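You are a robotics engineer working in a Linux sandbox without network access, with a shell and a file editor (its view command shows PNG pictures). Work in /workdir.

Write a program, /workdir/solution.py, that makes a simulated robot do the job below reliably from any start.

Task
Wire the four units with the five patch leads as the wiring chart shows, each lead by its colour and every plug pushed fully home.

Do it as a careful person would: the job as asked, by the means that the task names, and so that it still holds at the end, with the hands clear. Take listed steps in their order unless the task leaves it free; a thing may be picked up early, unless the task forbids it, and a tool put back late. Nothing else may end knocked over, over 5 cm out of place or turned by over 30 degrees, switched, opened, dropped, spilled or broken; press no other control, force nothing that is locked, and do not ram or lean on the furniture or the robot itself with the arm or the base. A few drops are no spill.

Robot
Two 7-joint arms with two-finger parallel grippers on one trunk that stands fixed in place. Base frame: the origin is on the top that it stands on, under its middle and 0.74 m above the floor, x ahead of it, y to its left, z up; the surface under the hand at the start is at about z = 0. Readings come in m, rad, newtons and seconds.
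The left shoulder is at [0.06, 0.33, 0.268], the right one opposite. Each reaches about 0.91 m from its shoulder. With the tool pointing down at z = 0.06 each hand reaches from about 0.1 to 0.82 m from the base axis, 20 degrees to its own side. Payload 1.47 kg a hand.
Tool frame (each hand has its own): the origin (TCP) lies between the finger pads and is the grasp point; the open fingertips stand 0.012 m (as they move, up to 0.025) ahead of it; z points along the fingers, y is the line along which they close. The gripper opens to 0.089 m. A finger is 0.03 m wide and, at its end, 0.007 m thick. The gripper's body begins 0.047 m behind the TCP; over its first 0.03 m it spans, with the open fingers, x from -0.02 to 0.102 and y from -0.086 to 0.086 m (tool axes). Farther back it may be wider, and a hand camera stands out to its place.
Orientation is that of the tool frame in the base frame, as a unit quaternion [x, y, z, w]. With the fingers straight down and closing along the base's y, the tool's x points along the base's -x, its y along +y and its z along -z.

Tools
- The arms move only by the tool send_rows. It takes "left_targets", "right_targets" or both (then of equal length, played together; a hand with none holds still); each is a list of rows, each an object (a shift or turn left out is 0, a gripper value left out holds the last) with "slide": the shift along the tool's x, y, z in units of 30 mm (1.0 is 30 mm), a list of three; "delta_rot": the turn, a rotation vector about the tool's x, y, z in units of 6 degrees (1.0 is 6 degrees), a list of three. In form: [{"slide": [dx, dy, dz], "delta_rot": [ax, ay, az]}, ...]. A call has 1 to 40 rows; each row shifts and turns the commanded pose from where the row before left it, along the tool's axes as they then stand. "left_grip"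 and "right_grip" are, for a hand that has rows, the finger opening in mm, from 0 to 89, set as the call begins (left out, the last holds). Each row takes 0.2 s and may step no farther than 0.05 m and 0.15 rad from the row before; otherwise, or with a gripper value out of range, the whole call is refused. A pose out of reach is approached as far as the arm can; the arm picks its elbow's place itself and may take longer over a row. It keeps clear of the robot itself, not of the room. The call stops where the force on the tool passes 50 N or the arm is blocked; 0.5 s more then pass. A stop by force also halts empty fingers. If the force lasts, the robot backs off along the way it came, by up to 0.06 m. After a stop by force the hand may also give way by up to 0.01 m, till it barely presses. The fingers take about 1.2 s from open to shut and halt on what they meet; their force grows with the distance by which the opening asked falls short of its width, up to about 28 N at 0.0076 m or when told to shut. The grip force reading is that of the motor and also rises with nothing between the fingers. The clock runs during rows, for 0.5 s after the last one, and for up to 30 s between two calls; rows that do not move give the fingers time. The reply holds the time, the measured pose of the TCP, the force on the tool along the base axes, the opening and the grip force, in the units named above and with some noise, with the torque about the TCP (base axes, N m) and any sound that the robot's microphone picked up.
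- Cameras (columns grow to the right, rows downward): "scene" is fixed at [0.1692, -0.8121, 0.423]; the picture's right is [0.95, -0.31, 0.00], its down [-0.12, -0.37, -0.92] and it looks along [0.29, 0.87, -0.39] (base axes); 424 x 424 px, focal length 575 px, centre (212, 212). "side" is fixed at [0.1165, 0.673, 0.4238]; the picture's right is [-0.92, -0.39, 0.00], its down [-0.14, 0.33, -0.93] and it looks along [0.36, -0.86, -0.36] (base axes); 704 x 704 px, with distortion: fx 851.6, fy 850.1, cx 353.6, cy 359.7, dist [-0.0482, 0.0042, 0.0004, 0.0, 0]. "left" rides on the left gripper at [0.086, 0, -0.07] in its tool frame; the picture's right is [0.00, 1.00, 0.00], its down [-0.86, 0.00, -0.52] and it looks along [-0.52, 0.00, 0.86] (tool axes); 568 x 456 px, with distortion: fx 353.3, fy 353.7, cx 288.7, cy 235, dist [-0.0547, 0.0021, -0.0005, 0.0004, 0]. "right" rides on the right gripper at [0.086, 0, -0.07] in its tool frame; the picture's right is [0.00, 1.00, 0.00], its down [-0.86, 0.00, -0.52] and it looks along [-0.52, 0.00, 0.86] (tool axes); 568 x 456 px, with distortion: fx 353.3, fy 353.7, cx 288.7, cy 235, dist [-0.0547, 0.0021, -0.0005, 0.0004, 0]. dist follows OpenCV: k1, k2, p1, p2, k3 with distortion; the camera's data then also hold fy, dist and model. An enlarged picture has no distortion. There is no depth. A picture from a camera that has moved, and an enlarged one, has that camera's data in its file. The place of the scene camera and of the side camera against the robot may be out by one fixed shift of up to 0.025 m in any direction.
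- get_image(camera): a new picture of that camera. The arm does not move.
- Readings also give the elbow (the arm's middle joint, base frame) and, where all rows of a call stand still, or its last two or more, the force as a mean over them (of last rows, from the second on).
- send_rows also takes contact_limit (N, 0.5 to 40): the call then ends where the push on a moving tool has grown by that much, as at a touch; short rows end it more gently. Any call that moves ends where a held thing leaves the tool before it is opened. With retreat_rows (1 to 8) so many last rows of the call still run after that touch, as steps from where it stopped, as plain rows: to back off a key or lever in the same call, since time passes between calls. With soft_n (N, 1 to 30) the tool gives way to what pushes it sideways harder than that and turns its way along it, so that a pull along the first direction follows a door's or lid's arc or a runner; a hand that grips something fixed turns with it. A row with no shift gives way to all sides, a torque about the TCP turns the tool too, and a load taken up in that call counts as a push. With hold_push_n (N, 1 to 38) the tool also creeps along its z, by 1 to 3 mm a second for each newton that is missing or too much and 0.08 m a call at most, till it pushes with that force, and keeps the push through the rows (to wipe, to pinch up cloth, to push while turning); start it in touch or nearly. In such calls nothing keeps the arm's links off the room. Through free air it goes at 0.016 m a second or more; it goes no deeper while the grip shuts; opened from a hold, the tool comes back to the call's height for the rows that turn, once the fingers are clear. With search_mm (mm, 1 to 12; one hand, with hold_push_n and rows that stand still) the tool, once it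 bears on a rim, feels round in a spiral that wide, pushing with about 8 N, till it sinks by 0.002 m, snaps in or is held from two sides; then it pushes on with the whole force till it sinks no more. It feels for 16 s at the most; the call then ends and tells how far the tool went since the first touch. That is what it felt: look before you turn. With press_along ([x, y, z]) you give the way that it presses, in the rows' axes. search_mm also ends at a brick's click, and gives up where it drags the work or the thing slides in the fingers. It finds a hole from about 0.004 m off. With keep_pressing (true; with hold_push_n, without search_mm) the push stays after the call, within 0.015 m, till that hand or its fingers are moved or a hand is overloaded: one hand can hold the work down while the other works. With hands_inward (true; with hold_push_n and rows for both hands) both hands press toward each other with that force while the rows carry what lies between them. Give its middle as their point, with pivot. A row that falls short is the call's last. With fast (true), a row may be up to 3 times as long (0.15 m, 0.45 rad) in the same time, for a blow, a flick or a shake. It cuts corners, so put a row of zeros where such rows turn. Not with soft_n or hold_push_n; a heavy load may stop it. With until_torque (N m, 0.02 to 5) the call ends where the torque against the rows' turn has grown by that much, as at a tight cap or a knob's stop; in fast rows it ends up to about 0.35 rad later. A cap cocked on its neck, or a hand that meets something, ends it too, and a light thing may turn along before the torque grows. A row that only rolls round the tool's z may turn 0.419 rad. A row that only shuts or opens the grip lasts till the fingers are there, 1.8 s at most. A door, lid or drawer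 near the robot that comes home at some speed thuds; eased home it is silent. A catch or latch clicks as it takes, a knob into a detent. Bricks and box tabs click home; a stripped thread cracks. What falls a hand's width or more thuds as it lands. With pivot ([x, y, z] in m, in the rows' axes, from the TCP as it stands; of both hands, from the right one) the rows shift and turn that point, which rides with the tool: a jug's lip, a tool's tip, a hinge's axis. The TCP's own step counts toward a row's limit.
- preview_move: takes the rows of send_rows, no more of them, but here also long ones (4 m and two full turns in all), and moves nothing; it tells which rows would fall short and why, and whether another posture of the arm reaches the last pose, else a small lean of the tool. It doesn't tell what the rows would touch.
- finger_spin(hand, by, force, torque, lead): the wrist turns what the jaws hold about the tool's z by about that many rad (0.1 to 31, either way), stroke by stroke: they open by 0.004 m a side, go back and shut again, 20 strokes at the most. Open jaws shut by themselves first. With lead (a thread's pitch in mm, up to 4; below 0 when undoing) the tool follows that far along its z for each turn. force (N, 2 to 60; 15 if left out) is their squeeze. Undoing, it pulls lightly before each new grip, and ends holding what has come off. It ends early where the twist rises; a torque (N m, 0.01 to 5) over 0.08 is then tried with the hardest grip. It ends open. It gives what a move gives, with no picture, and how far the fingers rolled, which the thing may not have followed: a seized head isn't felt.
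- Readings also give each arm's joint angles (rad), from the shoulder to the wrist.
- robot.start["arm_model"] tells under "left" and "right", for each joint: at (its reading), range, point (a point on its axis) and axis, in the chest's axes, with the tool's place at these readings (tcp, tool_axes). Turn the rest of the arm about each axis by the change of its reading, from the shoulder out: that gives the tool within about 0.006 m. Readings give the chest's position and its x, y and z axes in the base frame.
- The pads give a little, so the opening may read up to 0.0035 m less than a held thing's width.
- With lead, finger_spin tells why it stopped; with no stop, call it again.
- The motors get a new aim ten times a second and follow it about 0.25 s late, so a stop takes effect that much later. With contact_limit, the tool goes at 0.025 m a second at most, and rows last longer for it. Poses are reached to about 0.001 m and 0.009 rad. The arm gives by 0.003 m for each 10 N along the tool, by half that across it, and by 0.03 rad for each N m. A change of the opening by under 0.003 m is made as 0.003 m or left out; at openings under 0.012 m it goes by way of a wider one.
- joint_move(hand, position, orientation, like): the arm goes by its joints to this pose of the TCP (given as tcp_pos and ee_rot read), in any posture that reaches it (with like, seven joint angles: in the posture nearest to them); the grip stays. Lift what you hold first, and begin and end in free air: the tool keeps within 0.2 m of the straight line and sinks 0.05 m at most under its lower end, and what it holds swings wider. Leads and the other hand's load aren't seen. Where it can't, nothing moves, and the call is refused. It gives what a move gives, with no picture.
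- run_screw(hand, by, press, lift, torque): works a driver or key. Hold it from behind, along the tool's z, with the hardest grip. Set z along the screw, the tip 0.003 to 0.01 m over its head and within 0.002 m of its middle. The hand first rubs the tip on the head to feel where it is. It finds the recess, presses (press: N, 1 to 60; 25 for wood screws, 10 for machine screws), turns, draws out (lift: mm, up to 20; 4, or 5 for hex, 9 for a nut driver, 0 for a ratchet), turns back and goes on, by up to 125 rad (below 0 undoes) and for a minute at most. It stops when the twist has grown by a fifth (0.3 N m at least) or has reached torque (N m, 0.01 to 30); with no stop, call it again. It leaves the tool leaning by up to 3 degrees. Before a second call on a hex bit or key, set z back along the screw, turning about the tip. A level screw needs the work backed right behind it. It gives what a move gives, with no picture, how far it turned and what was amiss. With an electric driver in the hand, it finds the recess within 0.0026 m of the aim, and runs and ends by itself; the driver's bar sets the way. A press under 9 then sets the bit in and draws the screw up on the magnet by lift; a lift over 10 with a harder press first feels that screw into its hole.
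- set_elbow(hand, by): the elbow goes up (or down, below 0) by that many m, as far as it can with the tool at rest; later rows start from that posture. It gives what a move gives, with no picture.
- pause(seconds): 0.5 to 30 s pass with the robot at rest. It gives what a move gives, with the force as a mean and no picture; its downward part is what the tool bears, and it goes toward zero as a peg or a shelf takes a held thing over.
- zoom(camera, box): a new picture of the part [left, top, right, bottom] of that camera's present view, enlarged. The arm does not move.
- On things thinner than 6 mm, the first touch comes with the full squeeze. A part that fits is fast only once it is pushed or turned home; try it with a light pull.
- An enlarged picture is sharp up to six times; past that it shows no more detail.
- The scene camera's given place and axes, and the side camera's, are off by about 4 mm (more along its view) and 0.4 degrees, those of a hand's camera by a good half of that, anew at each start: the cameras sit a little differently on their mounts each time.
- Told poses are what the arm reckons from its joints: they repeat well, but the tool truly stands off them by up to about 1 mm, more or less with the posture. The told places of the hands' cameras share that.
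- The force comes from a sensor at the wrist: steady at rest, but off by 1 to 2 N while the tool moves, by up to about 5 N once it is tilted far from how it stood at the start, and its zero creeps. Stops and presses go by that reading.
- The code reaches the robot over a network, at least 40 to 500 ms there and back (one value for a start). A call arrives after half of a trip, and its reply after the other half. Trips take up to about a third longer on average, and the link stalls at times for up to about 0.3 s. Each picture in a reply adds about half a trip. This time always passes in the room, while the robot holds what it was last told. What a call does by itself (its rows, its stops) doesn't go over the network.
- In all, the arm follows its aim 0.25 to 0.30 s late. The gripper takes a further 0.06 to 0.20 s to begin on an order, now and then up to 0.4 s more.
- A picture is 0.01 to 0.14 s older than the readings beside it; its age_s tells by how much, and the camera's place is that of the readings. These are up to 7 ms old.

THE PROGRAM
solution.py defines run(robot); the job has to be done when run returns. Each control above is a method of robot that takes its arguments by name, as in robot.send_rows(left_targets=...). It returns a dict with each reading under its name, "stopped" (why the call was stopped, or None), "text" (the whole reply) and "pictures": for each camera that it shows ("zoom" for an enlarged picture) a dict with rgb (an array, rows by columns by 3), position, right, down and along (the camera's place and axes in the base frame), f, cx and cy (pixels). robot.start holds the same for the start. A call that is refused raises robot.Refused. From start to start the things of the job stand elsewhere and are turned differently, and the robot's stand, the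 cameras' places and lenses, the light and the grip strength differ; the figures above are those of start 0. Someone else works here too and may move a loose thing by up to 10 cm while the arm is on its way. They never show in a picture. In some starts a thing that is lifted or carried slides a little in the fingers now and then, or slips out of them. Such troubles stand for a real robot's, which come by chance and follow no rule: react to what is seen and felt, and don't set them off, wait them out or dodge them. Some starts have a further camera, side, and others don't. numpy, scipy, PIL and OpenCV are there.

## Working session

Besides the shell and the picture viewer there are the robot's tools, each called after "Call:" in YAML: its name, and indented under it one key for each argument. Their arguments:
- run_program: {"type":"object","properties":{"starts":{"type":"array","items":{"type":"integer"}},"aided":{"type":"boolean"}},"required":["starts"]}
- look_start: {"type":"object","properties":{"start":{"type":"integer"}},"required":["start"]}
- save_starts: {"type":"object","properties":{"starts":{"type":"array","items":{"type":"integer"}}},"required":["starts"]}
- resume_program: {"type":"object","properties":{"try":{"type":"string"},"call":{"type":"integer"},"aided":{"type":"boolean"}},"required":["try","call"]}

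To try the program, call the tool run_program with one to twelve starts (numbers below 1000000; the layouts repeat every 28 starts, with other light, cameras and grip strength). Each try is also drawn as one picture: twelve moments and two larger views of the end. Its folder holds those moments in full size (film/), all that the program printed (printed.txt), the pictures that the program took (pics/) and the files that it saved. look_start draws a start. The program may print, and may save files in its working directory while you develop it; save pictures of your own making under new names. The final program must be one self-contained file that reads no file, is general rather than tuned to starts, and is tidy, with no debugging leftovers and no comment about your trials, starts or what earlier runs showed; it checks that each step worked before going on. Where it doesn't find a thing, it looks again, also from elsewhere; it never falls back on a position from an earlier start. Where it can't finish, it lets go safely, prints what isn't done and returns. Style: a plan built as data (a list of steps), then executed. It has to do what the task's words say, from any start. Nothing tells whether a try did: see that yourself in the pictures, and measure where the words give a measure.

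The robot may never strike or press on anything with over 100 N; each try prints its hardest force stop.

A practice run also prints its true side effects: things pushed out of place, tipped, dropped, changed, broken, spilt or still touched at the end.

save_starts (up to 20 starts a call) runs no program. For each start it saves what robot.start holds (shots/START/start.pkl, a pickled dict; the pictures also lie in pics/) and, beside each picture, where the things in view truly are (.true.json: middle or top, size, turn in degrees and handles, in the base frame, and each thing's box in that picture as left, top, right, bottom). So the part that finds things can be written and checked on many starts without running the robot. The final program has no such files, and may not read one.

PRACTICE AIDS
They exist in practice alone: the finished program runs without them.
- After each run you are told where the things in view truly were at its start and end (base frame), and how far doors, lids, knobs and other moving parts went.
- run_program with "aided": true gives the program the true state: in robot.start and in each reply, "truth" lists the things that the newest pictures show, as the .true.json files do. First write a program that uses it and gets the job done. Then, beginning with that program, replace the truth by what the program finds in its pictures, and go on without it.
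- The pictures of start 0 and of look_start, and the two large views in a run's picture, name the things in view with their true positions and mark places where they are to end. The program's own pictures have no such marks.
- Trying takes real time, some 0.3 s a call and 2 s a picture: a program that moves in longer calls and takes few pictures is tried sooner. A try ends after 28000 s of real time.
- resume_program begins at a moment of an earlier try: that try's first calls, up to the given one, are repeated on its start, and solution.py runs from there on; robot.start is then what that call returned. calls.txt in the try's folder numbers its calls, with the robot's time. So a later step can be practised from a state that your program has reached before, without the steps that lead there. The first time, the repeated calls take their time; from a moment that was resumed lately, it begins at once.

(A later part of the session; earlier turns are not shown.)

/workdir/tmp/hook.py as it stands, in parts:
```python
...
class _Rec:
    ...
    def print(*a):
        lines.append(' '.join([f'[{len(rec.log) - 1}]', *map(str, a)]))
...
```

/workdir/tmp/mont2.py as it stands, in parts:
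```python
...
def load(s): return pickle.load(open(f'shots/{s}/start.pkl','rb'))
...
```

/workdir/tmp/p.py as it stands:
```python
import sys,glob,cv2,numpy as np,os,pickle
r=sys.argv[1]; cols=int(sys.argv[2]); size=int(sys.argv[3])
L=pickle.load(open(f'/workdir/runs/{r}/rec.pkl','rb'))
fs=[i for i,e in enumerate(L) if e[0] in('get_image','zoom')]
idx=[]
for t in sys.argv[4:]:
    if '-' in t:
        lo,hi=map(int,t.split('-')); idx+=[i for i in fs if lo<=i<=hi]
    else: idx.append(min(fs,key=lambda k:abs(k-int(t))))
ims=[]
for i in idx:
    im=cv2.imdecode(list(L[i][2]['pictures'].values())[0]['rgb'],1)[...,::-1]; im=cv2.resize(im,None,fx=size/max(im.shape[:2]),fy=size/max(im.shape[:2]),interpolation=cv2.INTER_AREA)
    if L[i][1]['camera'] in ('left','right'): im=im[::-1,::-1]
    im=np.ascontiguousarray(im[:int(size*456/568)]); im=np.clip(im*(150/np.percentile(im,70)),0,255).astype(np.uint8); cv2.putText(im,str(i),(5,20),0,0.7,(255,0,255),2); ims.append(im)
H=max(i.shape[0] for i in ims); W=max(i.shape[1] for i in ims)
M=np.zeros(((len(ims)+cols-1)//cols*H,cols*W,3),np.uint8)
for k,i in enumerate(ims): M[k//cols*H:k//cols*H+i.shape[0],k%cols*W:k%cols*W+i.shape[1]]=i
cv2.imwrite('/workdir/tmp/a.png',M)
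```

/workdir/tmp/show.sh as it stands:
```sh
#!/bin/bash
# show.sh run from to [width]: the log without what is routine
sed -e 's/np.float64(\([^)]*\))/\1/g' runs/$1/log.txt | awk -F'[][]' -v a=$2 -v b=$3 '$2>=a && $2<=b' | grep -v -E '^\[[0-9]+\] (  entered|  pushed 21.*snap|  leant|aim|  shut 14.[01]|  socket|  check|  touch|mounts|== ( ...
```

```bash
cd /workdir && ls runs/018_start24 runs/018_start24/film; python3 - <<'E'
import pickle,glob
for r in sorted(glob.glob('runs/018_*')):
    L=pickle.load(open(r+'/rec.pkl','rb'))
    for i,(n,a,rep) in enumerate(L):
        if isinstance(rep,dict) and rep.get('stopped') and ('contact_limit' not in a or 'force' in rep['stopped'] or 'blocked' in rep['stopped']) and 'search_mm' not in a:
            print(r,i,n,{k:v for k,v in a.items() if 'targets' not in k},rep['stopped'][:200])
        if isinstance(rep,dict) and rep.get('heard') and 'snap' not in rep['heard']: print(r,i,'heard',rep['heard'])
E
```

```text
runs/018_start24:
calls.txt
film
film.png
log.txt
pics
printed.txt
rec.pkl
solution.py

runs/018_start24/film:
00_0s.png
01_39s.png
02_69s.png
03_121s.png
04_178s.png
05_270s.png
06_342s.png
07_485s.png
08_673s.png
09_877s.png
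10_975s.png
11_1101s.png
runs/018_start10 52 send_rows {'contact_limit': np.float64(18.097181493523415)} stopped in row 14 (left hand): the force on the tool changed by as much as was asked; the commanded pose now lies on the row's line, as far along as the tool got
runs/018_start10 73 send_rows {'contact_limit': np.float64(18.405731859199324)} stopped in row 14 (left hand): the force on the tool changed by as much as was asked; the commanded pose now lies on the row's line, as far along as the tool got
runs/018_start10 95 send_rows {'contact_limit': np.float64(16.692445216207858)} stopped in row 14 (left hand): the force on the tool changed by as much as was asked; the commanded pose now lies on the row's line, as far along as the tool got
runs/018_start10 117 send_rows {'contact_limit': np.float64(18.700501178307817)} stopped in row 15 (right hand): the force on the tool changed by as much as was asked; the commanded pose now lies on the row's line, as far along as the tool got
runs/018_start10 137 send_rows {'contact_limit': np.float64(16.7086023052869)} stopped in row 15 (right hand): the force on the tool changed by as much as was asked; the commanded pose now lies on the row's line, as far along as the tool got
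runs/018_start10 156 send_rows {'contact_limit': np.float64(18.10288399555131)} stopped in row 14 (right hand): the force on the tool changed by as much as was asked; the commanded pose now lies on the row's line, as far along as the tool got
runs/018_start10 176 send_rows {'contact_limit': np.float64(17.99480658013377)} stopped in row 15 (right hand): the force on the tool changed by as much as was asked; the commanded pose now lies on the row's line, as far along as the tool got
runs/018_start10 207 send_rows {'contact_limit': 5} stopped in row 14 (right hand): the force on the tool changed by as much as was asked; the commanded pose now lies on the row's line, as far along as the tool got
runs/018_start10 208 send_rows {'contact_limit': 3} stopped in row 17 (right hand): the force on the tool changed by as much as was asked; the commanded pose now lies on the row's line, as far along as the tool got
runs/018_start10 233 send_rows {'contact_limit': 5} stopped in row 7 (right hand): the force on the tool changed by as much as was asked; the commanded pose now lies on the row's line, as far along as the tool got
runs/018_start10 234 send_rows {'contact_limit': 3} stopped in row 17 (right hand): the force on the tool changed by as much as was asked; the commanded pose now lies on the row's line, as far along as the tool got
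runs/018_start10 255 send_rows {'contact_limit': 3} stopped in row 4 (right hand): the force on the tool changed by as much as was asked; the commanded pose now lies on the row's line, as far along as the tool got
runs/018_start10 269 send_rows {'contact_limit': np.float64(17.70573976305317)} stopped in row 13 (right hand): the force on the tool changed by as much as was asked; the commanded pose now lies on the row's line, as far along as the tool got
runs/018_start10 306 send_rows {'contact_limit': np.float64(19.495740060308748)} stopped in row 14 (left hand): the force on the tool changed by as much as was asked; the commanded pose now lies on the row's line, as far along as the tool got
runs/018_start10 324 send_rows {'contact_limit': 5} stopped in row 7 (left hand): the force on the tool changed by as much as was asked; the commanded pose now lies on the row's line, as far along as the tool got
runs/018_start10 325 send_rows {'contact_limit': 3} stopped in row 12 (left hand): the force on the tool changed by as much as was asked; the commanded pose now lies on the row's line, as far along as the tool got
runs/018_start10 350 send_rows {'contact_limit': np.float64(18.299080069288756)} stopped in row 14 (left hand): the force on the tool changed by as much as was asked; the commanded pose now lies on the row's line, as far along as the tool got
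runs/018_start10 351 send_rows {'contact_limit': np.float64(25.402382817243492)} stopped in row 12 (left hand): the force on the tool changed by as much as was asked; the commanded pose now lies on the row's line, as far along as the tool got
runs/018_start13 59 send_rows {'contact_limit': np.float64(17.493135521486753)} stopped in row 12 (right hand): the force on the tool changed by as much as was asked; the commanded pose now lies on the row's line, as far along as the tool got
runs/018_start13 81 send_rows {'contact_limit': np.float64(18.397006720168324)} stopped in row 14 (right hand): the force on the tool changed by as much as was asked; the commanded pose now lies on the row's line, as far along as the tool got
runs/018_start13 103 send_rows {'contact_limit': np.float64(18.79872725291569)} stopped in row 14 (left hand): the force on the tool changed by as much as was asked; the commanded pose now lies on the row's line, as far along as the tool got
runs/018_start13 125 send_rows {'contact_limit': np.float64(18.203905574556305)} stopped in row 14 (left hand): the force on the tool changed by as much as was asked; the commanded pose now lies on the row's line, as far along as the tool got
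runs/018_start13 149 send_rows {'contact_limit': 3} stopped in row 7 (left hand): the force on the tool changed by as much as was asked; the commanded pose now lies on the row's line, as far along as the tool got
runs/018_start13 169 send_rows {'contact_limit': np.float64(18.39614459563925)} stopped in row 15 (left hand): the force on the tool changed by as much as was asked; the commanded pose now lies on the row's line, as far along as the tool got
runs/018_start13 214 send_rows {'contact_limit': 3} stopped in row 7 (right hand): the force on the tool changed by as much as was asked; the commanded pose now lies on the row's line, as far along as the tool got
runs/018_start13 236 send_rows {'contact_limit': np.float64(19.20518947057296)} stopped in row 15 (right hand): the force on the tool changed by as much as was asked; the commanded pose now lies on the row's line, as far along as the tool got
runs/018_start13 272 heard pop
runs/018_start13 290 send_rows {'contact_limit': np.float64(18.79614087932847)} stopped in row 15 (right hand): the force on the tool changed by as much as was asked; the commanded pose now lies on the row's line, as far along as the tool got
runs/018_start13 311 send_rows {'contact_limit': np.float64(18.59614273748386)} stopped in row 14 (right hand): the force on the tool changed by as much as was asked; the commanded pose now lies on the row's line, as far along as the tool got
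runs/018_start13 332 send_rows {'contact_limit': 5} stopped in row 3 (right hand): the force on the tool changed by as much as was asked; the commanded pose now lies on the row's line, as far along as the tool got
runs/018_start13 333 send_rows {'contact_limit': 3} stopped in row 17 (right hand): the force on the tool changed by as much as was asked; the commanded pose now lies on the row's line, as far along as the tool got
runs/018_start13 335 send_rows {'contact_limit': 8} stopped in row 3 (right hand): the force on the tool changed by as much as was asked; the commanded pose now lies on the row's line, as far along as the tool got
runs/018_start13 336 send_rows {} stopped in row 4 (right hand): the force on the tool passed its limit at 75 N (the readings are from after the stop); the commanded pose is now the measured one
runs/018_start13 336 heard pop, thud
runs/018_start13 360 send_rows {'contact_limit': 3} stopped in row 7 (right hand): the force on the tool changed by as much as was asked; the commanded pose now lies on the row's line, as far along as the tool got
runs/018_start13 382 send_rows {'contact_limit': 3} stopped in row 15 (right hand): the force on the tool changed by as much as was asked; the commanded pose now lies on the row's line, as far along as the tool got
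runs/018_start13 396 send_rows {'contact_limit': np.float64(18.09830269419502)} stopped in row 13 (right hand): the force on the tool changed by as much as was asked; the commanded pose now lies on the row's line, as far along as the tool got
runs/018_start13 418 send_rows {'contact_limit': np.float64(18.60433292051006)} stopped in row 14 (right hand): the force on the tool changed by as much as was asked; the commanded pose now lies on the row's line, as far along as the tool got
runs/018_start13 460 send_rows {'contact_limit': np.float64(20.693536853265034)} stopped in row 9 (left hand): the force on the tool changed by as much as was asked; the commanded pose now lies on the row's line, as far along as the tool got
runs/018_start13 461 send_rows {'contact_limit': np.float64(25.595693093665414)} stopped in row 10 (left hand): the force on the tool changed by as much as was asked; the commanded pose now lies on the row's line, as far along as the tool got
runs/018_start13 462 send_rows {'contact_limit': np.float64(30.5978484049881)} stopped in row 12 (left hand): the force on the tool changed by as much as was asked; the commanded pose now lies on the row's line, as far along as the tool got
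runs/018_start13 484 send_rows {'contact_limit': np.float64(17.897873490085875)} stopped in row 9 (right hand): the force on the tool changed by as much as was asked; the commanded pose now lies on the row's line, as far along as the tool got
runs/018_start13 539 send_rows {'contact_limit': np.float64(18.606057169568206)} stopped in row 15 (left hand): the force on the tool changed by as much as was asked; the commanded pose now lies on the row's line, as far along as the tool got
runs/018_start13 556 send_rows {'contact_limit': np.float64(20.703882347613916)} stopped in row 10 (left hand): the force on the tool changed by as much as was asked; the commanded pose now lies on the row's line, as far along as the tool got
runs/018_start13 557 send_rows {'contact_limit': np.float64(24.80216646025503)} stopped in row 9 (left hand): the force on the tool changed by as much as was asked; the commanded pose now lies on the row's line, as far along as the tool got
runs/018_start13 558 send_rows {'contact_limit': np.float64(29.603030442939495)} stopped in row 11 (left hand): the force on the tool changed by as much as was asked; the commanded pose now lies on the row's line, as far along as the tool got
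runs/018_start15 58 send_rows {'contact_limit': np.float64(18.603874331587633)} stopped in row 13 (left hand): the force on the tool changed by as much as was asked; the commanded pose now lies on the row's line, as far along as the tool got
runs/018_start15 78 send_rows {'contact_limit': np.float64(17.29402408227547)} stopped in row 13 (left hand): the force on the tool changed by as much as was asked; the commanded pose now lies on the row's line, as far along as the tool got
runs/018_start15 101 send_rows {'contact_limit': np.float64(18.698937932217515)} stopped in row 15 (right hand): the force on the tool changed by as much as was asked; the commanded pose now lies on the row's line, as far along as the tool got
runs/018_start15 121 send_rows {'contact_limit': np.float64(19.60002104613287)} stopped in row 15 (right hand): the force on the tool changed by as much as was asked; the commanded pose now lies on the row's line, as far along as the tool got
runs/018_start15 142 send_rows {'contact_limit': np.float64(18.59510118301001)} stopped in row 15 (right hand): the force on the tool changed by as much as was asked; the commanded pose now lies on the row's line, as far along as the tool got
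runs/018_start15 166 send_rows {'contact_limit': np.float64(18.39839412031703)} stopped in row 15 (right hand): the force on the tool changed by as much as was asked; the commanded pose now lies on the row's line, as far along as the tool got
runs/018_start15 189 send_rows {'contact_limit': np.float64(19.800566361328563)} stopped in row 11 (left hand): the force on the tool changed by as much as was asked; the commanded pose now lies on the row's line, as far along as the tool got
runs/018_start15 232 send_rows {'contact_limit': 3} stopped in row 7 (right hand): the force on the tool changed by as much as was asked; the commanded pose now lies on the row's line, as far along as the tool got
runs/018_start15 252 send_rows {'contact_limit': np.float64(19.801114683114662)} stopped in row 15 (right hand): the force on the tool changed by as much as was asked; the commanded pose now lies on the row's line, as far along as the tool got
runs/018_start15 298 send_rows {'contact_limit': 3} stopped in row 15 (left hand): the force on the tool changed by as much as was asked; the commanded pose now lies on the row's line, as far along as the tool got
runs/018_start15 314 send_rows {'contact_limit': np.float64(17.208830273795414)} stopped in row 14 (right hand): the force on the tool changed by as much as was asked; the commanded pose now lies on the row's line, as far along as the tool got
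runs/018_start15 350 send_rows {'contact_limit': 3} stopped in row 8 (left hand): the force on the tool changed by as much as was asked; the commanded pose now lies on the row's line, as far along as the tool got
runs/018_start15 352 send_rows {'contact_limit': 4} stopped in row 7 (left hand): the force on the tool changed by as much as was asked; the commanded pose now lies on the row's line, as far along as the tool got
runs/018_start15 377 send_rows {'contact_limit': 3} stopped in row 7 (right hand): the force on the tool changed by as much as was asked; the commanded pose now lies on the row's line, as far along as the tool got
runs/018_start15 379 send_rows {'contact_limit': 4} stopped in row 3 (right hand): the force on the tool changed by as much as was asked; the commanded pose now lies on the row's line, as far along as the tool got
runs/018_start15 421 send_rows {'contact_limit': 3} stopped in row 7 (right hand): the force on the tool changed by as much as was asked; the commanded pose now lies on the row's line, as far along as the tool got
runs/018_start15 423 send_rows {'contact_limit': 4} stopped in row 9 (right hand): the force on the tool changed by as much as was asked; the commanded pose now lies on the row's line, as far along as the tool got
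runs/018_start15 460 send_rows {'contact_limit': 3} stopped in row 7 (right hand): the force on the tool changed by as much as was asked; the commanded pose now lies on the row's line, as far along as the tool got
runs/018_start15 462 send_rows {'contact_limit': 4} stopped in row 6 (right hand): the force on the tool changed by as much as was asked; the commanded pose now lies on the row's line, as far along as the tool got
runs/018_start15 503 send_rows {'contact_limit': np.float64(18.695648001500906)} stopped in row 15 (left hand): the force on the tool changed by as much as was asked; the commanded pose now lies on the row's line, as far along as the tool got
< truncated lines 90-172 >
... on the row's line, as far along as the tool got
runs/018_start26 458 send_rows {'right_grip': 22.0} stopped in row 7 (right hand): the arm was blocked; the commanded pose is now the measured one
runs/018_start26 459 send_rows {'contact_limit': 8} stopped in row 1 (right hand): the force on the tool changed by as much as was asked; the commanded pose now lies on the row's line, as far along as the tool got
runs/018_start26 503 send_rows {'contact_limit': np.float64(18.600013268233365)} stopped in row 15 (left hand): the force on the tool changed by as much as was asked; the commanded pose now lies on the row's line, as far along as the tool got
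runs/018_start26 515 send_rows {'contact_limit': np.float64(20.90232817974209)} stopped in row 9 (left hand): the force on the tool changed by as much as was asked; the commanded pose now lies on the row's line, as far along as the tool got
runs/018_start26 546 send_rows {'contact_limit': 5, 'right_grip': 22.0} stopped in row 13 (right hand): the force on the tool changed by as much as was asked; the commanded pose now lies on the row's line, as far along as the tool got
runs/018_start26 549 send_rows {'contact_limit': 5, 'right_grip': 22.0} stopped in row 13 (right hand): the force on the tool changed by as much as was asked; the commanded pose now lies on the row's line, as far along as the tool got
runs/018_start26 552 send_rows {'contact_limit': 5, 'right_grip': 22.0} stopped in row 14 (right hand): the force on the tool changed by as much as was asked; the commanded pose now lies on the row's line, as far along as the tool got
runs/018_start26 557 send_rows {'contact_limit': np.float64(20.29268847107587)} stopped in row 8 (right hand): the force on the tool changed by as much as was asked; the commanded pose now lies on the row's line, as far along as the tool got
runs/018_start26 558 send_rows {'contact_limit': np.float64(25.99567726433037)} stopped in row 9 (right hand): the force on the tool changed by as much as was asked; the commanded pose now lies on the row's line, as far along as the tool got
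runs/018_start26 559 send_rows {'contact_limit': np.float64(30.397343172030876)} stopped in row 11 (right hand): the force on the tool changed by as much as was asked; the commanded pose now lies on the row's line, as far along as the tool got
runs/018_start27 52 send_rows {'contact_limit': np.float64(17.79868519981122)} stopped in row 13 (left hand): the force on the tool changed by as much as was asked; the commanded pose now lies on the row's line, as far along as the tool got
runs/018_start27 72 send_rows {'contact_limit': np.float64(18.298682425258157)} stopped in row 11 (left hand): the force on the tool changed by as much as was asked; the commanded pose now lies on the row's line, as far along as the tool got
runs/018_start27 95 send_rows {'contact_limit': np.float64(17.797685781814934)} stopped in row 11 (left hand): the force on the tool changed by as much as was asked; the commanded pose now lies on the row's line, as far along as the tool got
runs/018_start27 118 send_rows {'contact_limit': np.float64(17.80401542912475)} stopped in row 14 (right hand): the force on the tool changed by as much as was asked; the commanded pose now lies on the row's line, as far along as the tool got
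runs/018_start27 139 send_rows {'contact_limit': np.float64(16.506354618287382)} stopped in row 14 (right hand): the force on the tool changed by as much as was asked; the commanded pose now lies on the row's line, as far along as the tool got
runs/018_start27 160 send_rows {'contact_limit': np.float64(18.70167845960457)} stopped in row 13 (right hand): the force on the tool changed by as much as was asked; the commanded pose now lies on the row's line, as far along as the tool got
runs/018_start27 181 send_rows {'contact_limit': np.float64(18.50334526608627)} stopped in row 13 (right hand): the force on the tool changed by as much as was asked; the commanded pose now lies on the row's line, as far along as the tool got
runs/018_start27 203 send_rows {'contact_limit': np.float64(18.004014319303526)} stopped in row 14 (right hand): the force on the tool changed by as much as was asked; the commanded pose now lies on the row's line, as far along as the tool got
runs/018_start27 254 send_rows {'contact_limit': np.float64(17.603683399613878)} stopped in row 15 (right hand): the force on the tool changed by as much as was asked; the commanded pose now lies on the row's line, as far along as the tool got
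runs/018_start27 280 send_rows {'contact_limit': np.float64(17.90168289888947)} stopped in row 13 (right hand): the force on the tool changed by as much as was asked; the commanded pose now lies on the row's line, as far along as the tool got
runs/018_start6 51 send_rows {'contact_limit': 7} stopped in row 7 (left hand): the force on the tool changed by as much as was asked; the commanded pose now lies on the row's line, as far along as the tool got
runs/018_start6 52 send_rows {'contact_limit': np.float64(20.600673732383157)} stopped in row 12 (left hand): the force on the tool changed by as much as was asked; the commanded pose now lies on the row's line, as far along as the tool got
runs/018_start6 76 send_rows {'contact_limit': np.float64(17.60089876157357)} stopped in row 10 (left hand): the force on the tool changed by as much as was asked; the commanded pose now lies on the row's line, as far along as the tool got
runs/018_start6 98 send_rows {'contact_limit': np.float64(17.6005057877854)} stopped in row 14 (left hand): the force on the tool changed by as much as was asked; the commanded pose now lies on the row's line, as far along as the tool got
runs/018_start6 119 send_rows {'contact_limit': np.float64(18.400561800833987)} stopped in row 15 (left hand): the force on the tool changed by as much as was asked; the commanded pose now lies on the row's line, as far along as the tool got
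runs/018_start6 148 send_rows {'contact_limit': 7} stopped in row 7 (right hand): the force on the tool changed by as much as was asked; the commanded pose now lies on the row's line, as far along as the tool got
runs/018_start6 149 send_rows {'contact_limit': np.float64(19.39955113922725)} stopped in row 15 (right hand): the force on the tool changed by as much as was asked; the commanded pose now lies on the row's line, as far along as the tool got
runs/018_start6 168 send_rows {'contact_limit': np.float64(18.599719682629047)} stopped in row 15 (right hand): the force on the tool changed by as much as was asked; the commanded pose now lies on the row's line, as far along as the tool got
runs/018_start6 204 send_rows {'contact_limit': 3} stopped in row 15 (right hand): the force on the tool changed by as much as was asked; the commanded pose now lies on the row's line, as far along as the tool got
runs/018_start6 219 send_rows {'contact_limit': np.float64(17.399102341486504)} stopped in row 15 (right hand): the force on the tool changed by as much as was asked; the commanded pose now lies on the row's line, as far along as the tool got
runs/018_start6 254 heard pop
runs/018_start6 258 send_rows {'contact_limit': 3} stopped in row 15 (right hand): the force on the tool changed by as much as was asked; the commanded pose now lies on the row's line, as far along as the tool got
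runs/018_start6 268 send_rows {'contact_limit': 5, 'right_grip': 22.0} stopped in row 3 (right hand): the force on the tool changed by as much as was asked; the commanded pose now lies on the row's line, as far along as the tool got
runs/018_start6 284 send_rows {'contact_limit': 3} stopped in row 15 (right hand): the force on the tool changed by as much as was asked; the commanded pose now lies on the row's line, as far along as the tool got
runs/018_start6 298 send_rows {'contact_limit': np.float64(18.399719714145046)} stopped in row 14 (right hand): the force on the tool changed by as much as was asked; the commanded pose now lies on the row's line, as far along as the tool got
runs/018_start6 320 send_rows {'contact_limit': 3} stopped in row 15 (right hand): the force on the tool changed by as much as was asked; the commanded pose now lies on the row's line, as far along as the tool got
runs/018_start6 349 send_rows {'contact_limit': np.float64(18.30028112102901)} stopped in row 15 (left hand): the force on the tool changed by as much as was asked; the commanded pose now lies on the row's line, as far along as the tool got
runs/018_start6 369 send_rows {'contact_limit': 7} stopped in row 7 (right hand): the force on the tool changed by as much as was asked; the commanded pose now lies on the row's line, as far along as the tool got
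runs/018_start6 370 send_rows {'contact_limit': np.float64(20.499775522339622)} stopped in row 15 (right hand): the force on the tool changed by as much as was asked; the commanded pose now lies on the row's line, as far along as the tool got
runs/018_start6 420 send_rows {'contact_limit': np.float64(17.300898808847574)} stopped in row 13 (right hand): the force on the tool changed by as much as was asked; the commanded pose now lies on the row's line, as far along as the tool got
runs/018_start7 58 send_rows {'contact_limit': np.float64(18.403474901773674)} stopped in row 13 (left hand): the force on the tool changed by as much as was asked; the commanded pose now lies on the row's line, as far along as the tool got
runs/018_start7 80 send_rows {'contact_limit': np.float64(17.501078795002982)} stopped in row 15 (left hand): the force on the tool changed by as much as was asked; the commanded pose now lies on the row's line, as far along as the tool got
runs/018_start7 102 send_rows {'contact_limit': np.float64(17.998411123892637)} stopped in row 14 (left hand): the force on the tool changed by as much as was asked; the commanded pose now lies on the row's line, as far along as the tool got
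runs/018_start7 123 send_rows {'contact_limit': np.float64(18.997607802082257)} stopped in row 15 (right hand): the force on the tool changed by as much as was asked; the commanded pose now lies on the row's line, as far along as the tool got
runs/018_start7 144 send_rows {'contact_limit': np.float64(18.502141599243902)} stopped in row 15 (right hand): the force on the tool changed by as much as was asked; the commanded pose now lies on the row's line, as far along as the tool got
runs/018_start7 165 send_rows {'contact_limit': np.float64(18.102942788952674)} stopped in row 13 (right hand): the force on the tool changed by as much as was asked; the commanded pose now lies on the row's line, as far along as the tool got
runs/018_start7 180 send_rows {'contact_limit': 5} stopped in row 7 (right hand): the force on the tool changed by as much as was asked; the commanded pose now lies on the row's line, as far along as the tool got
runs/018_start7 181 send_rows {'contact_limit': 3} stopped in row 14 (right hand): the force on the tool changed by as much as was asked; the commanded pose now lies on the row's line, as far along as the tool got
runs/018_start7 183 send_rows {'contact_limit': 8} stopped in row 3 (right hand): the force on the tool changed by as much as was asked; the commanded pose now lies on the row's line, as far along as the tool got
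runs/018_start7 184 heard pop
runs/018_start7 228 send_rows {'contact_limit': np.float64(17.099747269224554)} stopped in row 14 (right hand): the force on the tool changed by as much as was asked; the commanded pose now lies on the row's line, as far along as the tool got
runs/018_start7 249 send_rows {'contact_limit': np.float64(18.90080723066333)} stopped in row 15 (left hand): the force on the tool changed by as much as was asked; the commanded pose now lies on the row's line, as far along as the tool got
runs/018_start7 274 send_rows {'contact_limit': 3} stopped in row 15 (left hand): the force on the tool changed by as much as was asked; the commanded pose now lies on the row's line, as far along as the tool got
runs/018_start7 294 send_rows {'contact_limit': np.float64(17.404278223584054)} stopped in row 14 (right hand): the force on the tool changed by as much as was asked; the commanded pose now lies on the row's line, as far along as the tool got
runs/018_start7 367 send_rows {'contact_limit': 5} stopped in row 13 (right hand): the force on the tool changed by as much as was asked; the commanded pose now lies on the row's line, as far along as the tool got
runs/018_start7 368 send_rows {'contact_limit': 3} stopped in row 17 (right hand): the force on the tool changed by as much as was asked; the commanded pose now lies on the row's line, as far along as the tool got
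runs/018_start7 389 send_rows {'contact_limit': 5} stopped in row 9 (right hand): the force on the tool changed by as much as was asked; the commanded pose now lies on the row's line, as far along as the tool got
runs/018_start7 390 send_rows {'contact_limit': 3} stopped in row 16 (right hand): the force on the tool changed by as much as was asked; the commanded pose now lies on the row's line, as far along as the tool got
runs/018_start7 413 send_rows {'contact_limit': 5} stopped in row 7 (right hand): the force on the tool changed by as much as was asked; the commanded pose now lies on the row's line, as far along as the tool got
runs/018_start7 414 send_rows {'contact_limit': 3} stopped in row 13 (right hand): the force on the tool changed by as much as was asked; the commanded pose now lies on the row's line, as far along as the tool got
runs/018_start7 416 send_rows {'contact_limit': 8} stopped in row 2 (right hand): the force on the tool changed by as much as was asked; the commanded pose now lies on the row's line, as far along as the tool got
runs/018_start7 435 send_rows {'contact_limit': 3} stopped in row 8 (right hand): the force on the tool changed by as much as was asked; the commanded pose now lies on the row's line, as far along as the tool got
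runs/018_start7 437 send_rows {'contact_limit': 4} stopped in row 5 (right hand): the force on the tool changed by as much as was asked; the commanded pose now lies on the row's line, as far along as the tool got
runs/018_start7 484 send_rows {'contact_limit': np.float64(20.992535495794794)} stopped in row 9 (right hand): the force on the tool changed by as much as was asked; the commanded pose now lies on the row's line, as far along as the tool got
runs/018_start7 485 send_rows {'contact_limit': np.float64(25.59813529534977)} stopped in row 9 (right hand): the force on the tool changed by as much as was asked; the commanded pose now lies on the row's line, as far along as the tool got
runs/018_start7 486 send_rows {'contact_limit': np.float64(31.79306583186445)} stopped in row 13 (right hand): the force on the tool changed by as much as was asked; the commanded pose now lies on the row's line, as far along as the tool got
```

```bash
cd /workdir && cat > tmp/calls.py <<'E'
import pickle,sys,numpy as np
r,a,b=sys.argv[1],int(sys.argv[2]),int(sys.argv[3])
L=pickle.load(open(f'/workdir/runs/{r}/rec.pkl','rb'))
hand='left'
for i in range(a,min(b+1,len(L))):
    n,arg,rep=L[i]
    if n in('get_image','zoom'): continue
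    if isinstance(rep,str): print(i,n,'REFUSED',rep[:100]); continue
    hand='left' if ('left_targets' in arg or arg.get('hand')=='left') else 'right'
    rows=len(arg.get(hand+'_targets',[]))
    ex=' '.join(f'{k.split("_")[-1][:4]}={v:.0f}' for k,v in arg.items() if isinstance(v,(int,float)))
    st=rep.get('stopped') or ''
    print(i,hand[0],rows,ex,(np.array(rep[hand+'_tcp_pos'])*1000).round().astype(int),'F',np.array(rep[hand+'_ft_force']).round(1),'w',round(rep[hand+'_width']*1000,1),st[11:18]+(' LIMIT' if 'passed' in st else ' BLOCKED' if 'blocked' in st else ''),rep.get('heard') or '')
E
python3 tmp/calls.py 018_start24 233 262; python3 tmp/p.py 018_start24 3 560 229 231 233 250 254 256
```

```text
234 r 16 limi=5 grip=22 [290 150  28] F [ 0.1 -0.5  0.3] w 22.1  
235 r 1 grip=0 [290 150  28] F [ 0.2 -0.4  0.3] w 13.9  
236 r 10 limi=5 [276 146  39] F [ 2.3 -0.3  0.3] w 13.9 row 4 ( 
237 r 3 limi=3 [277 146  28] F [ 2.6 -0.1  0.7] w 13.9 row 3 ( 
238 r 1 grip=50 [278 146  28] F [ 4.5 -0.3  1. ] w 49.9  
239 r 3 limi=8 [283 145 100] F [ 3.7 -0.4 -1.1] w 49.7 row 3 ( 
240 r 15  [311  61 131] F [10.9  7.8 -6.8] w 48.0 row 5 ( LIMIT 
241 r 0  [ 270 -381  250] F [ 0.1 -0.3  0.1] w 49.9  pop
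242 l 7 grip=89 [330 220 200] F [-0.1 -0.6 -0.3] w 88.3  
244 l 7 grip=89 [331  39 200] F [ 0.  -0.4 -0.3] w 88.3  
246 l 10  [269 380 250] F [-0.3 -0.5 -0.5] w 88.3  
247 r 9 grip=89 [ 330 -141  200] F [ 0.  -0.3  0. ] w 88.8  
249 r 7 grip=89 [ 330 -321  200] F [ 0.1 -0.2  0.1] w 88.8  
251 r 13 grip=22 [314  88 126] F [ 0.  -0.3 -0.1] w 21.6  
253 r 5 grip=22 [314 206 125] F [ 0.  -0.3  0.1] w 21.6  
255 r 7 grip=22 [284 148  85] F [-0.2 -0.1  0.4] w 21.6  
257 r 13 limi=5 grip=0 [279 146  40] F [-0.2 -0.4  0.1] w 0.0  
258 r 1 grip=22 [279 146  40] F [-0.3 -0.3  0.3] w 22.1  
259 r 4 limi=5 [278 146  26] F [-0.4 -0.2  0.2] w 22.1  
260 r 1 grip=0 [278 146  26] F [-0.4 -0.4  0.3] w 13.9  
261 r 10 limi=5 [258 142 110] F [-0.1 -0.2  0. ] w 13.9  
262 r 13 limi=5 [231 -49 110] F [-0.2 -0.1 -0.1] w 13.9  
```

View /workdir/tmp/a.png

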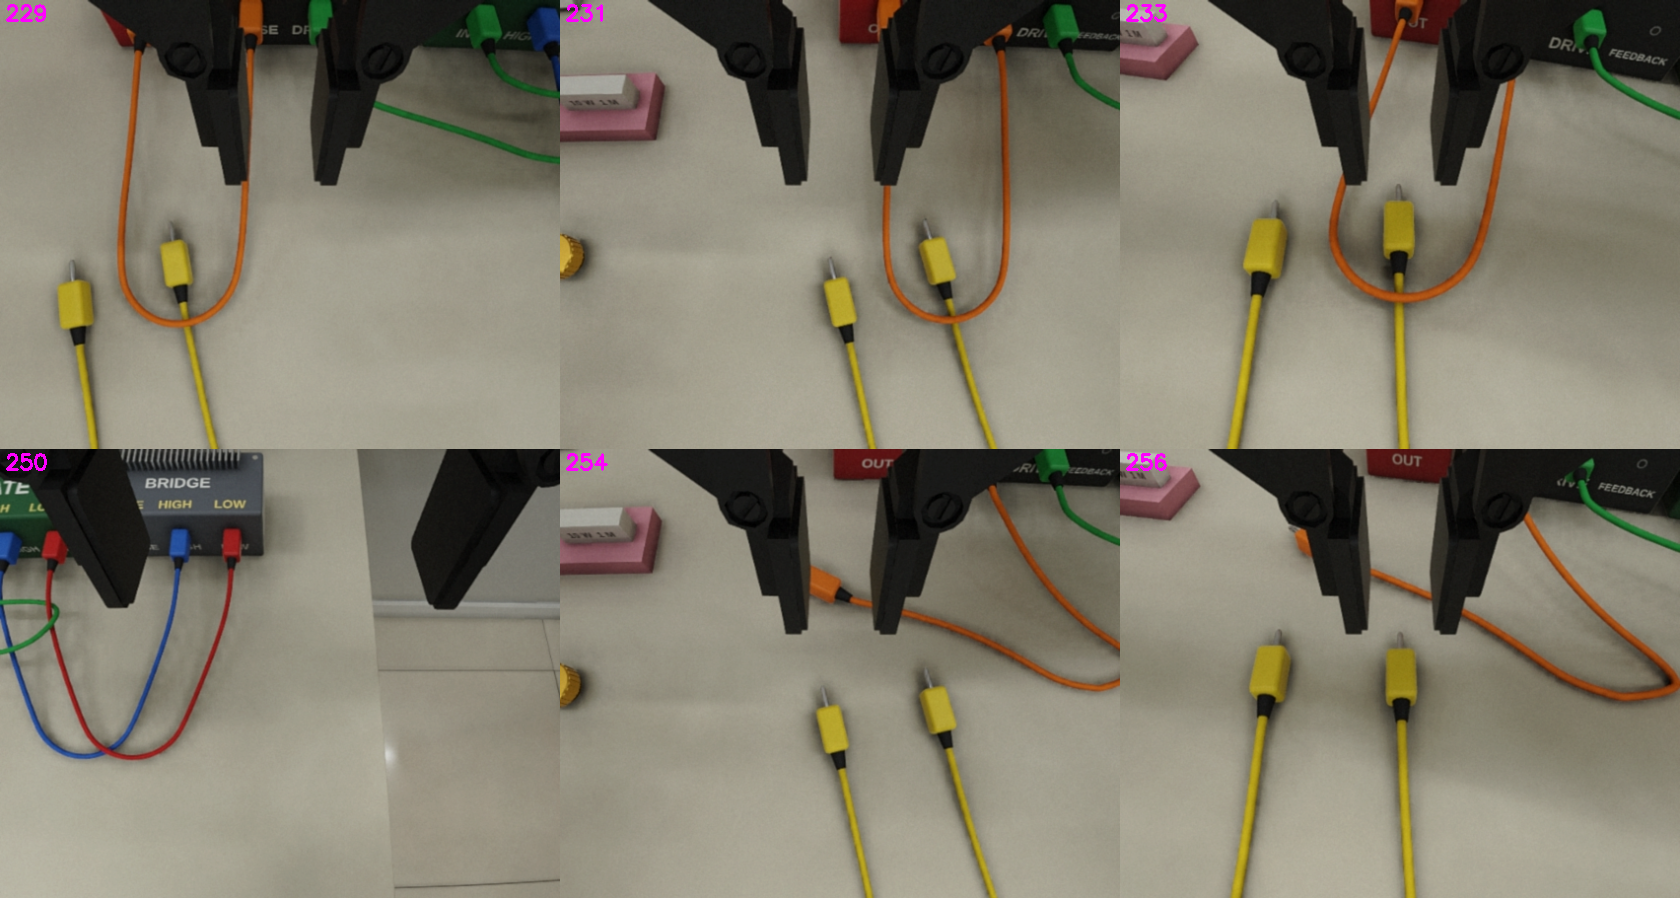

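```bash
cd /workdir && tmp/show.sh 018_start10 186 335 170 | grep -v loose; python3 tmp/calls.py 018_start10 205 211;python3 tmp/calls.py 018_start10 232 237; python3 tmp/calls.py 018_start10 323 328; python3 tmp/p.py 018_start10 3 560 194 204 230 250 321 334
```

```text
[193] take red [357.   34.6   6.6] 50 pitch -4 again [ 1.1  0.4 -0. ] 0.88
[193]   grasp [6.0, 17.5, 1.5] entry [34, 0]  1.06 plain 5.10
[195]   shut 3.2 [ 0.5 -0.4 -0.1]
[196] plug_in: the fingers shut to 3.2 mm at the red plug
[197] == plug_in red 2 375.6
[203] take red [342.4  32.4   7.1] 67 pitch -3 again [ 0.7  0.2 -0. ] 0.95
[203]   grasp [-20.0, 17.5, 1.5] entry [0, 0]  1.26 plain 5.10
[207] plug_in: the lead caught on something
[210] == plug_in red 3 408.7
[227] take red [276.8  23.2  10. ] 41 pitch -4 again [ 1.3  0.4 -0. ] 0.98
[227]   grasp [-10.0, 17.5, 5.0] entry [0, 0] sweep 1.38 plain 5.80
[233] plug_in: the lead caught on something
[236] == plug_in red 4 463.4
[250] == draw_back red 1 484.3
[252] draw red [221. -26.   2.] [247. -38.   2.] [-110.   -0.    0.] right
[255] draw_back: the fingers meet something in the bend of the red cord
[256] == plug_in red 5 496.8
[262] take red [244.   -6.    6.3] 33 pitch 0 again [ 0.9  0.2 -0. ] 1.00
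[262]   grasp [4.0, 22.0, 1.5] entry [0, 0]  0.02 plain 0.28
[278] == plug_in yellow 1 541.7
[299] take yellow [ 269.7 -119.8    5.9] 152 pitch -3 again [ 2.5 -0.1  0. ] 1.00
[315] == plug_in yellow 1 611.7
[321] take yellow [324.5  60.4   7.1] 109 pitch -10 again [2.8 0.5 0. ] 1.00
[321]   grasp [14.0, 22.0, 5.0] entry [34, 0]  0.66 plain 1.90
[323]   shut 19.4 [-0.2 -0.1  0.2]
[324] plug_in: the lead caught on something
[327] == plug_in yellow 2 641.2
205 r 1 grip=0 [351  51  27] F [0.1 0.6 0. ] w 14.0  
206 r 10 limi=5 [343  33 110] F [ 0.3  0.3 -0.2] w 14.0  
207 r 14 limi=5 [294  30 108] F [ 0.5 -1.7 -0.5] w 14.0 row 14  
208 r 17 limi=3 [294  31  30] F [ 1.1 -1.3  2. ] w 14.0 row 17  
209 r 1 grip=50 [294  32  30] F [0.1 0.5 0. ] w 50.0  
210 r 2 limi=8 [294  32 110] F [-0.2  0.5  0. ] w 50.0  
211 r 12  [ 268 -380  248] F [-0.1  0.9  0. ] w 50.0  
232 r 10 limi=5 [272  19 110] F [ 0.2  0.5 -0.5] w 14.0  
233 r 10 limi=5 [243  19 109] F [ 2.  -2.3 -0.9] w 14.0 row 7 ( 
234 r 17 limi=3 [244  19  29] F [ 1.3 -1.8  1.4] w 14.0 row 17  
235 r 1 grip=50 [244  20  29] F [-0.1  0.7 -0.2] w 50.0  
236 r 3 limi=8 [244  20 110] F [ 0.1  0.6 -0.1] w 50.0  
237 r 12  [ 269 -381  249] F [-0.2  0.8 -0.4] w 50.0  
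323 l 1 grip=0 [327  53  32] F [-0.9  0.9  0.1] w 19.4  
324 l 31 limi=5 [335  36  86] F [ 1.3  3.6 -1.3] w 19.4 row 7 ( 
325 l 12 limi=3 [335  34  34] F [0.3 1.7 1.5] w 19.4 row 12  
326 l 1 grip=50 [334  34  34] F [-0.3  1.7  0.6] w 50.8  
327 l 2 limi=8 [334  34 110] F [-0.6  1.3 -0.4] w 50.4  
328 l 20 grip=89 [331 217 200] F [-0.8  0.3 -0.3] w 88.9  
```

View /workdir/tmp/a.png

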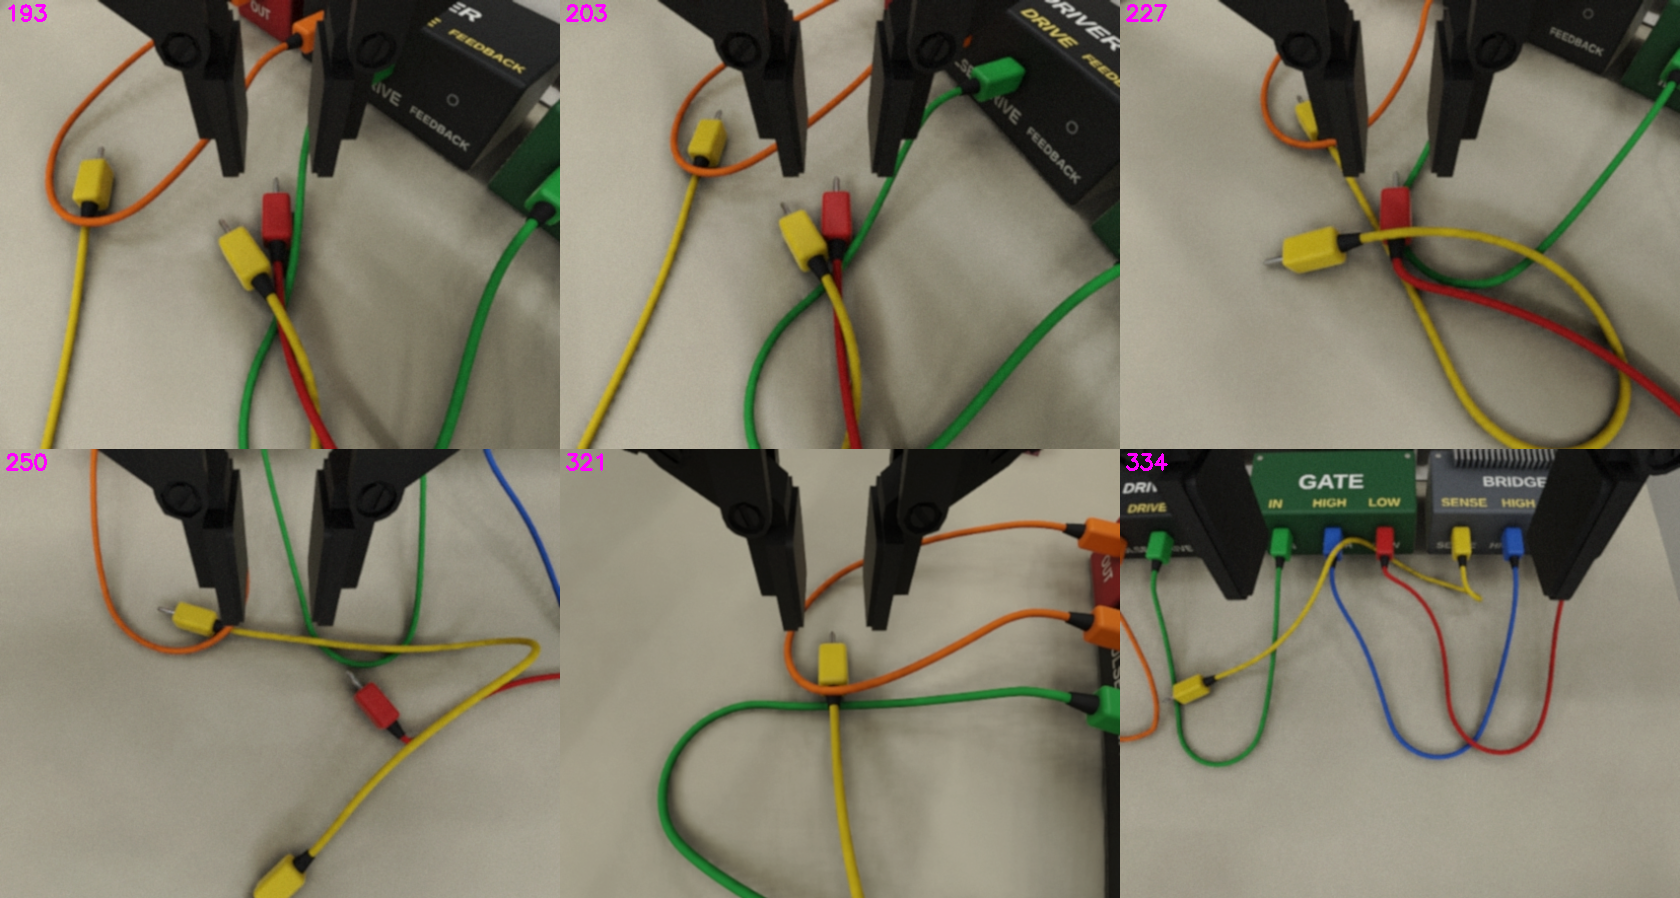

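```bash
cd /workdir && tmp/show.sh 018_start13 39 39 200; tmp/show.sh 018_start13 130 345 150 | grep -v -E 'drawn|== |out of reach'| cut -c1-150; python3 tmp/calls.py 018_start13 186 189;python3 tmp/calls.py 018_start13 330 337; python3 tmp/p.py 018_start13 4 420 36 38 136 185 210 244 266 286 306 325 329 352
```

```text
[39] loose r(386 -24 8 -14)(369 -88 7 -15) o(397 102 6 29)(428 44 7 29) y(324 214 7 -6)(317 148 7 -6) g(245 -55 7 20)(269 -116 6 22) b(429 -333 5 23)(401 -273 5 23)
[39] order red orange green blue yellow rb=1.1 oy=0.7 over ['ro', 'rg']
[39] == plug_in red 1 55.8
[139] loose y(334 213 7 -6)(318 148 7 -6) g(295 -146 7 -14)(289 -164 7 5) b(399 -274 6 24)(426 -334 7 22)
[141] take green [ 295.4 -146.3    6.9] -14 pitch 1 again [ 0.2  0.4 -0. ] 1.00
[141]   grasp [-10.0, 22.0, 1.5] entry [34, 0]  3.53 plain 4.85
[145] draw green [ 109. -137.    2.] [ 131. -137.    2.] [-11. 109.   0.] left
[156] loose y(317 147 7 -6)(334 213 7 -6) g(249 -148 7 -26)(260 -123 7 -40) b(399 -273 6 21)(425 -333 6 21)
[160] loose y(317 147 7 -6)(334 213 7 -6) g(260 -123 6 -40)(249 -148 6 -26) b(399 -274 5 23)(425 -333 6 22)
[162] take green [ 259.9 -123.4    6.4] -40 pitch -1 again [-0.1  0.4 -0. ] 0.96
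[162]   grasp [10.0, 17.5, 5.0] entry [0, 0]  0.10 plain 3.20
[186] loose y(317 147 7 -6)(334 213 7 -6) g(259 -146 6 -86) b(398 -273 6 21)(425 -333 6 22)
[188] plug_in: the left hand did not get to [ 0.26 -0.15  0.08]: it fell short
[193] loose y(317 147 7 -6)(334 213 7 -6) g(259 -146 6 -85) b(398 -273 6 21)(425 -333 6 22)
[195] plug_in: the left hand did not get to [ 0.26 -0.15  0.08]: it fell short
[200] loose y(317 147 7 -6)(334 213 7 -6) g(259 -146 6 -85) b(398 -273 6 20)(425 -333 6 22)
[202] plug_in: the left hand did not get to [ 0.26 -0.15  0.08]: it fell short
[208] loose y(317 147 7 -6)(334 213 7 -6) g(259 -146 6 -85) b(398 -273 6 23)(425 -333 6 22)
[211] draw green [235.  18.   2.] [257.  18.   2.] [-110.   -0.    0.] right
[222] loose y(317 147 7 -6)(334 213 7 -6) g(72 -13 7 -154) b(398 -273 6 23)(425 -333 6 22)
[227] loose y(317 147 7 -6)(334 213 7 -6) g(73 -13 7 -154) b(398 -273 6 23)(425 -333 6 22)
[229] take green [ 72.6 -12.8   6.9] -154 pitch 0 again [-0.4  0.5 -0. ] 0.69
[250] loose y(317 147 7 -6)(334 213 7 -6) b(428 -333 6 24)(401 -273 6 24)
[252] take blue [ 400.9 -272.9    6.2] 24 pitch 1 again [ 0.3 -0.  -0. ] 0.95
[252]   grasp [22.0, 22.0, 1.5] entry [0, 0]  2.83 plain inf
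[254] draw blue [ 241. -365.    2.] [ 263. -365.    2.] [-110.  215.    0.] None
[258] loose y(317 147 7 -6)(334 213 7 -6) b(428 -333 6 24)(401 -273 6 24)
[260] take blue [ 401.  -272.7    6. ] 24 pitch 1 again [ 0.1 -0.1 -0. ] 0.95
[260]   grasp [22.0, 22.0, 1.5] entry [0, 0]  2.83 plain inf
[262] draw blue [ 241. -365.    2.] [ 263. -365.    2.] [-110.  215.    0.] None
[266] loose y(317 147 7 -6)(334 213 7 -6) b(428 -333 5 24)(401 -273 6 24)
[268] take blue [ 400.8 -272.7    5.7] 24 pitch 1 again [ 0.5  0.1 -0. ] 0.95
[268]   grasp [22.0, 22.0, 1.5] entry [0, 0]  2.83 plain inf
[274] lay down at [ 327. -254.    7.] 0.016
[281] loose r(328 -258 6 -50) y(317 147 7 -6)(334 213 7 -6) b(401 -273 6 24)(428 -333 6 24)
[283] take blue [ 400.8 -272.6    6.4] 24 pitch 2 again [ 0.1 -0.  -0. ] 1.00
[302] loose r(347 -240 7 -40) y(317 147 7 -6)(334 213 7 -6) b(429 -320 6 -43)
[304] take blue [ 428.6 -320.3    6. ] -43 pitch 2 again [ 0.9  0.1 -0. ] 1.00
[304]   grasp [10.0, 22.0, 1.5] entry [0, 0]  0.03 plain inf
[326] loose r(347 -240 7 -40) y(319 148 6 -6)(325 214 6 -6)
[328] take yellow [318.7 148.4   5.6] -6 pitch 2 again [ 0.3 -0.2  0. ] 1.00
[332] plug_in: the lead caught on something
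187 l 17 grip=22 [ 264 -163  114] F [-0.1  0.1  0.1] w 22.0  
188 l 6  [ 262 -163  113] F [-0.1  0.1  0.3] w 22.0  
189 l 16  [273 380 249] F [0.  0.2 0.2] w 22.0  
330 r 1 grip=0 [312 149  26] F [-0.2  0.2 -0.4] w 14.0  
331 r 10 limi=5 [292 151 110] F [ 0.8  0.4 -1.4] w 14.0  
332 r 14 limi=5 [288 122 110] F [ 2.4  0.9 -1.8] w 14.0 row 3 ( 
333 r 17 limi=3 [288 123  26] F [0.2 0.1 0.3] w 14.0 row 17  
334 r 1 grip=50 [288 123  26] F [ 2.   0.5 -0.3] w 50.0  
335 r 3 limi=8 [294 121 100] F [ 3.5  0.6 -2.2] w 50.0 row 3 ( 
336 r 15  [308  49 138] F [-0.3  0.6 -0.9] w 50.5 row 4 ( LIMIT pop, thud
337 r 0  [ 270 -380  250] F [-0.3  0.6 -0.9] w 50.0  
```

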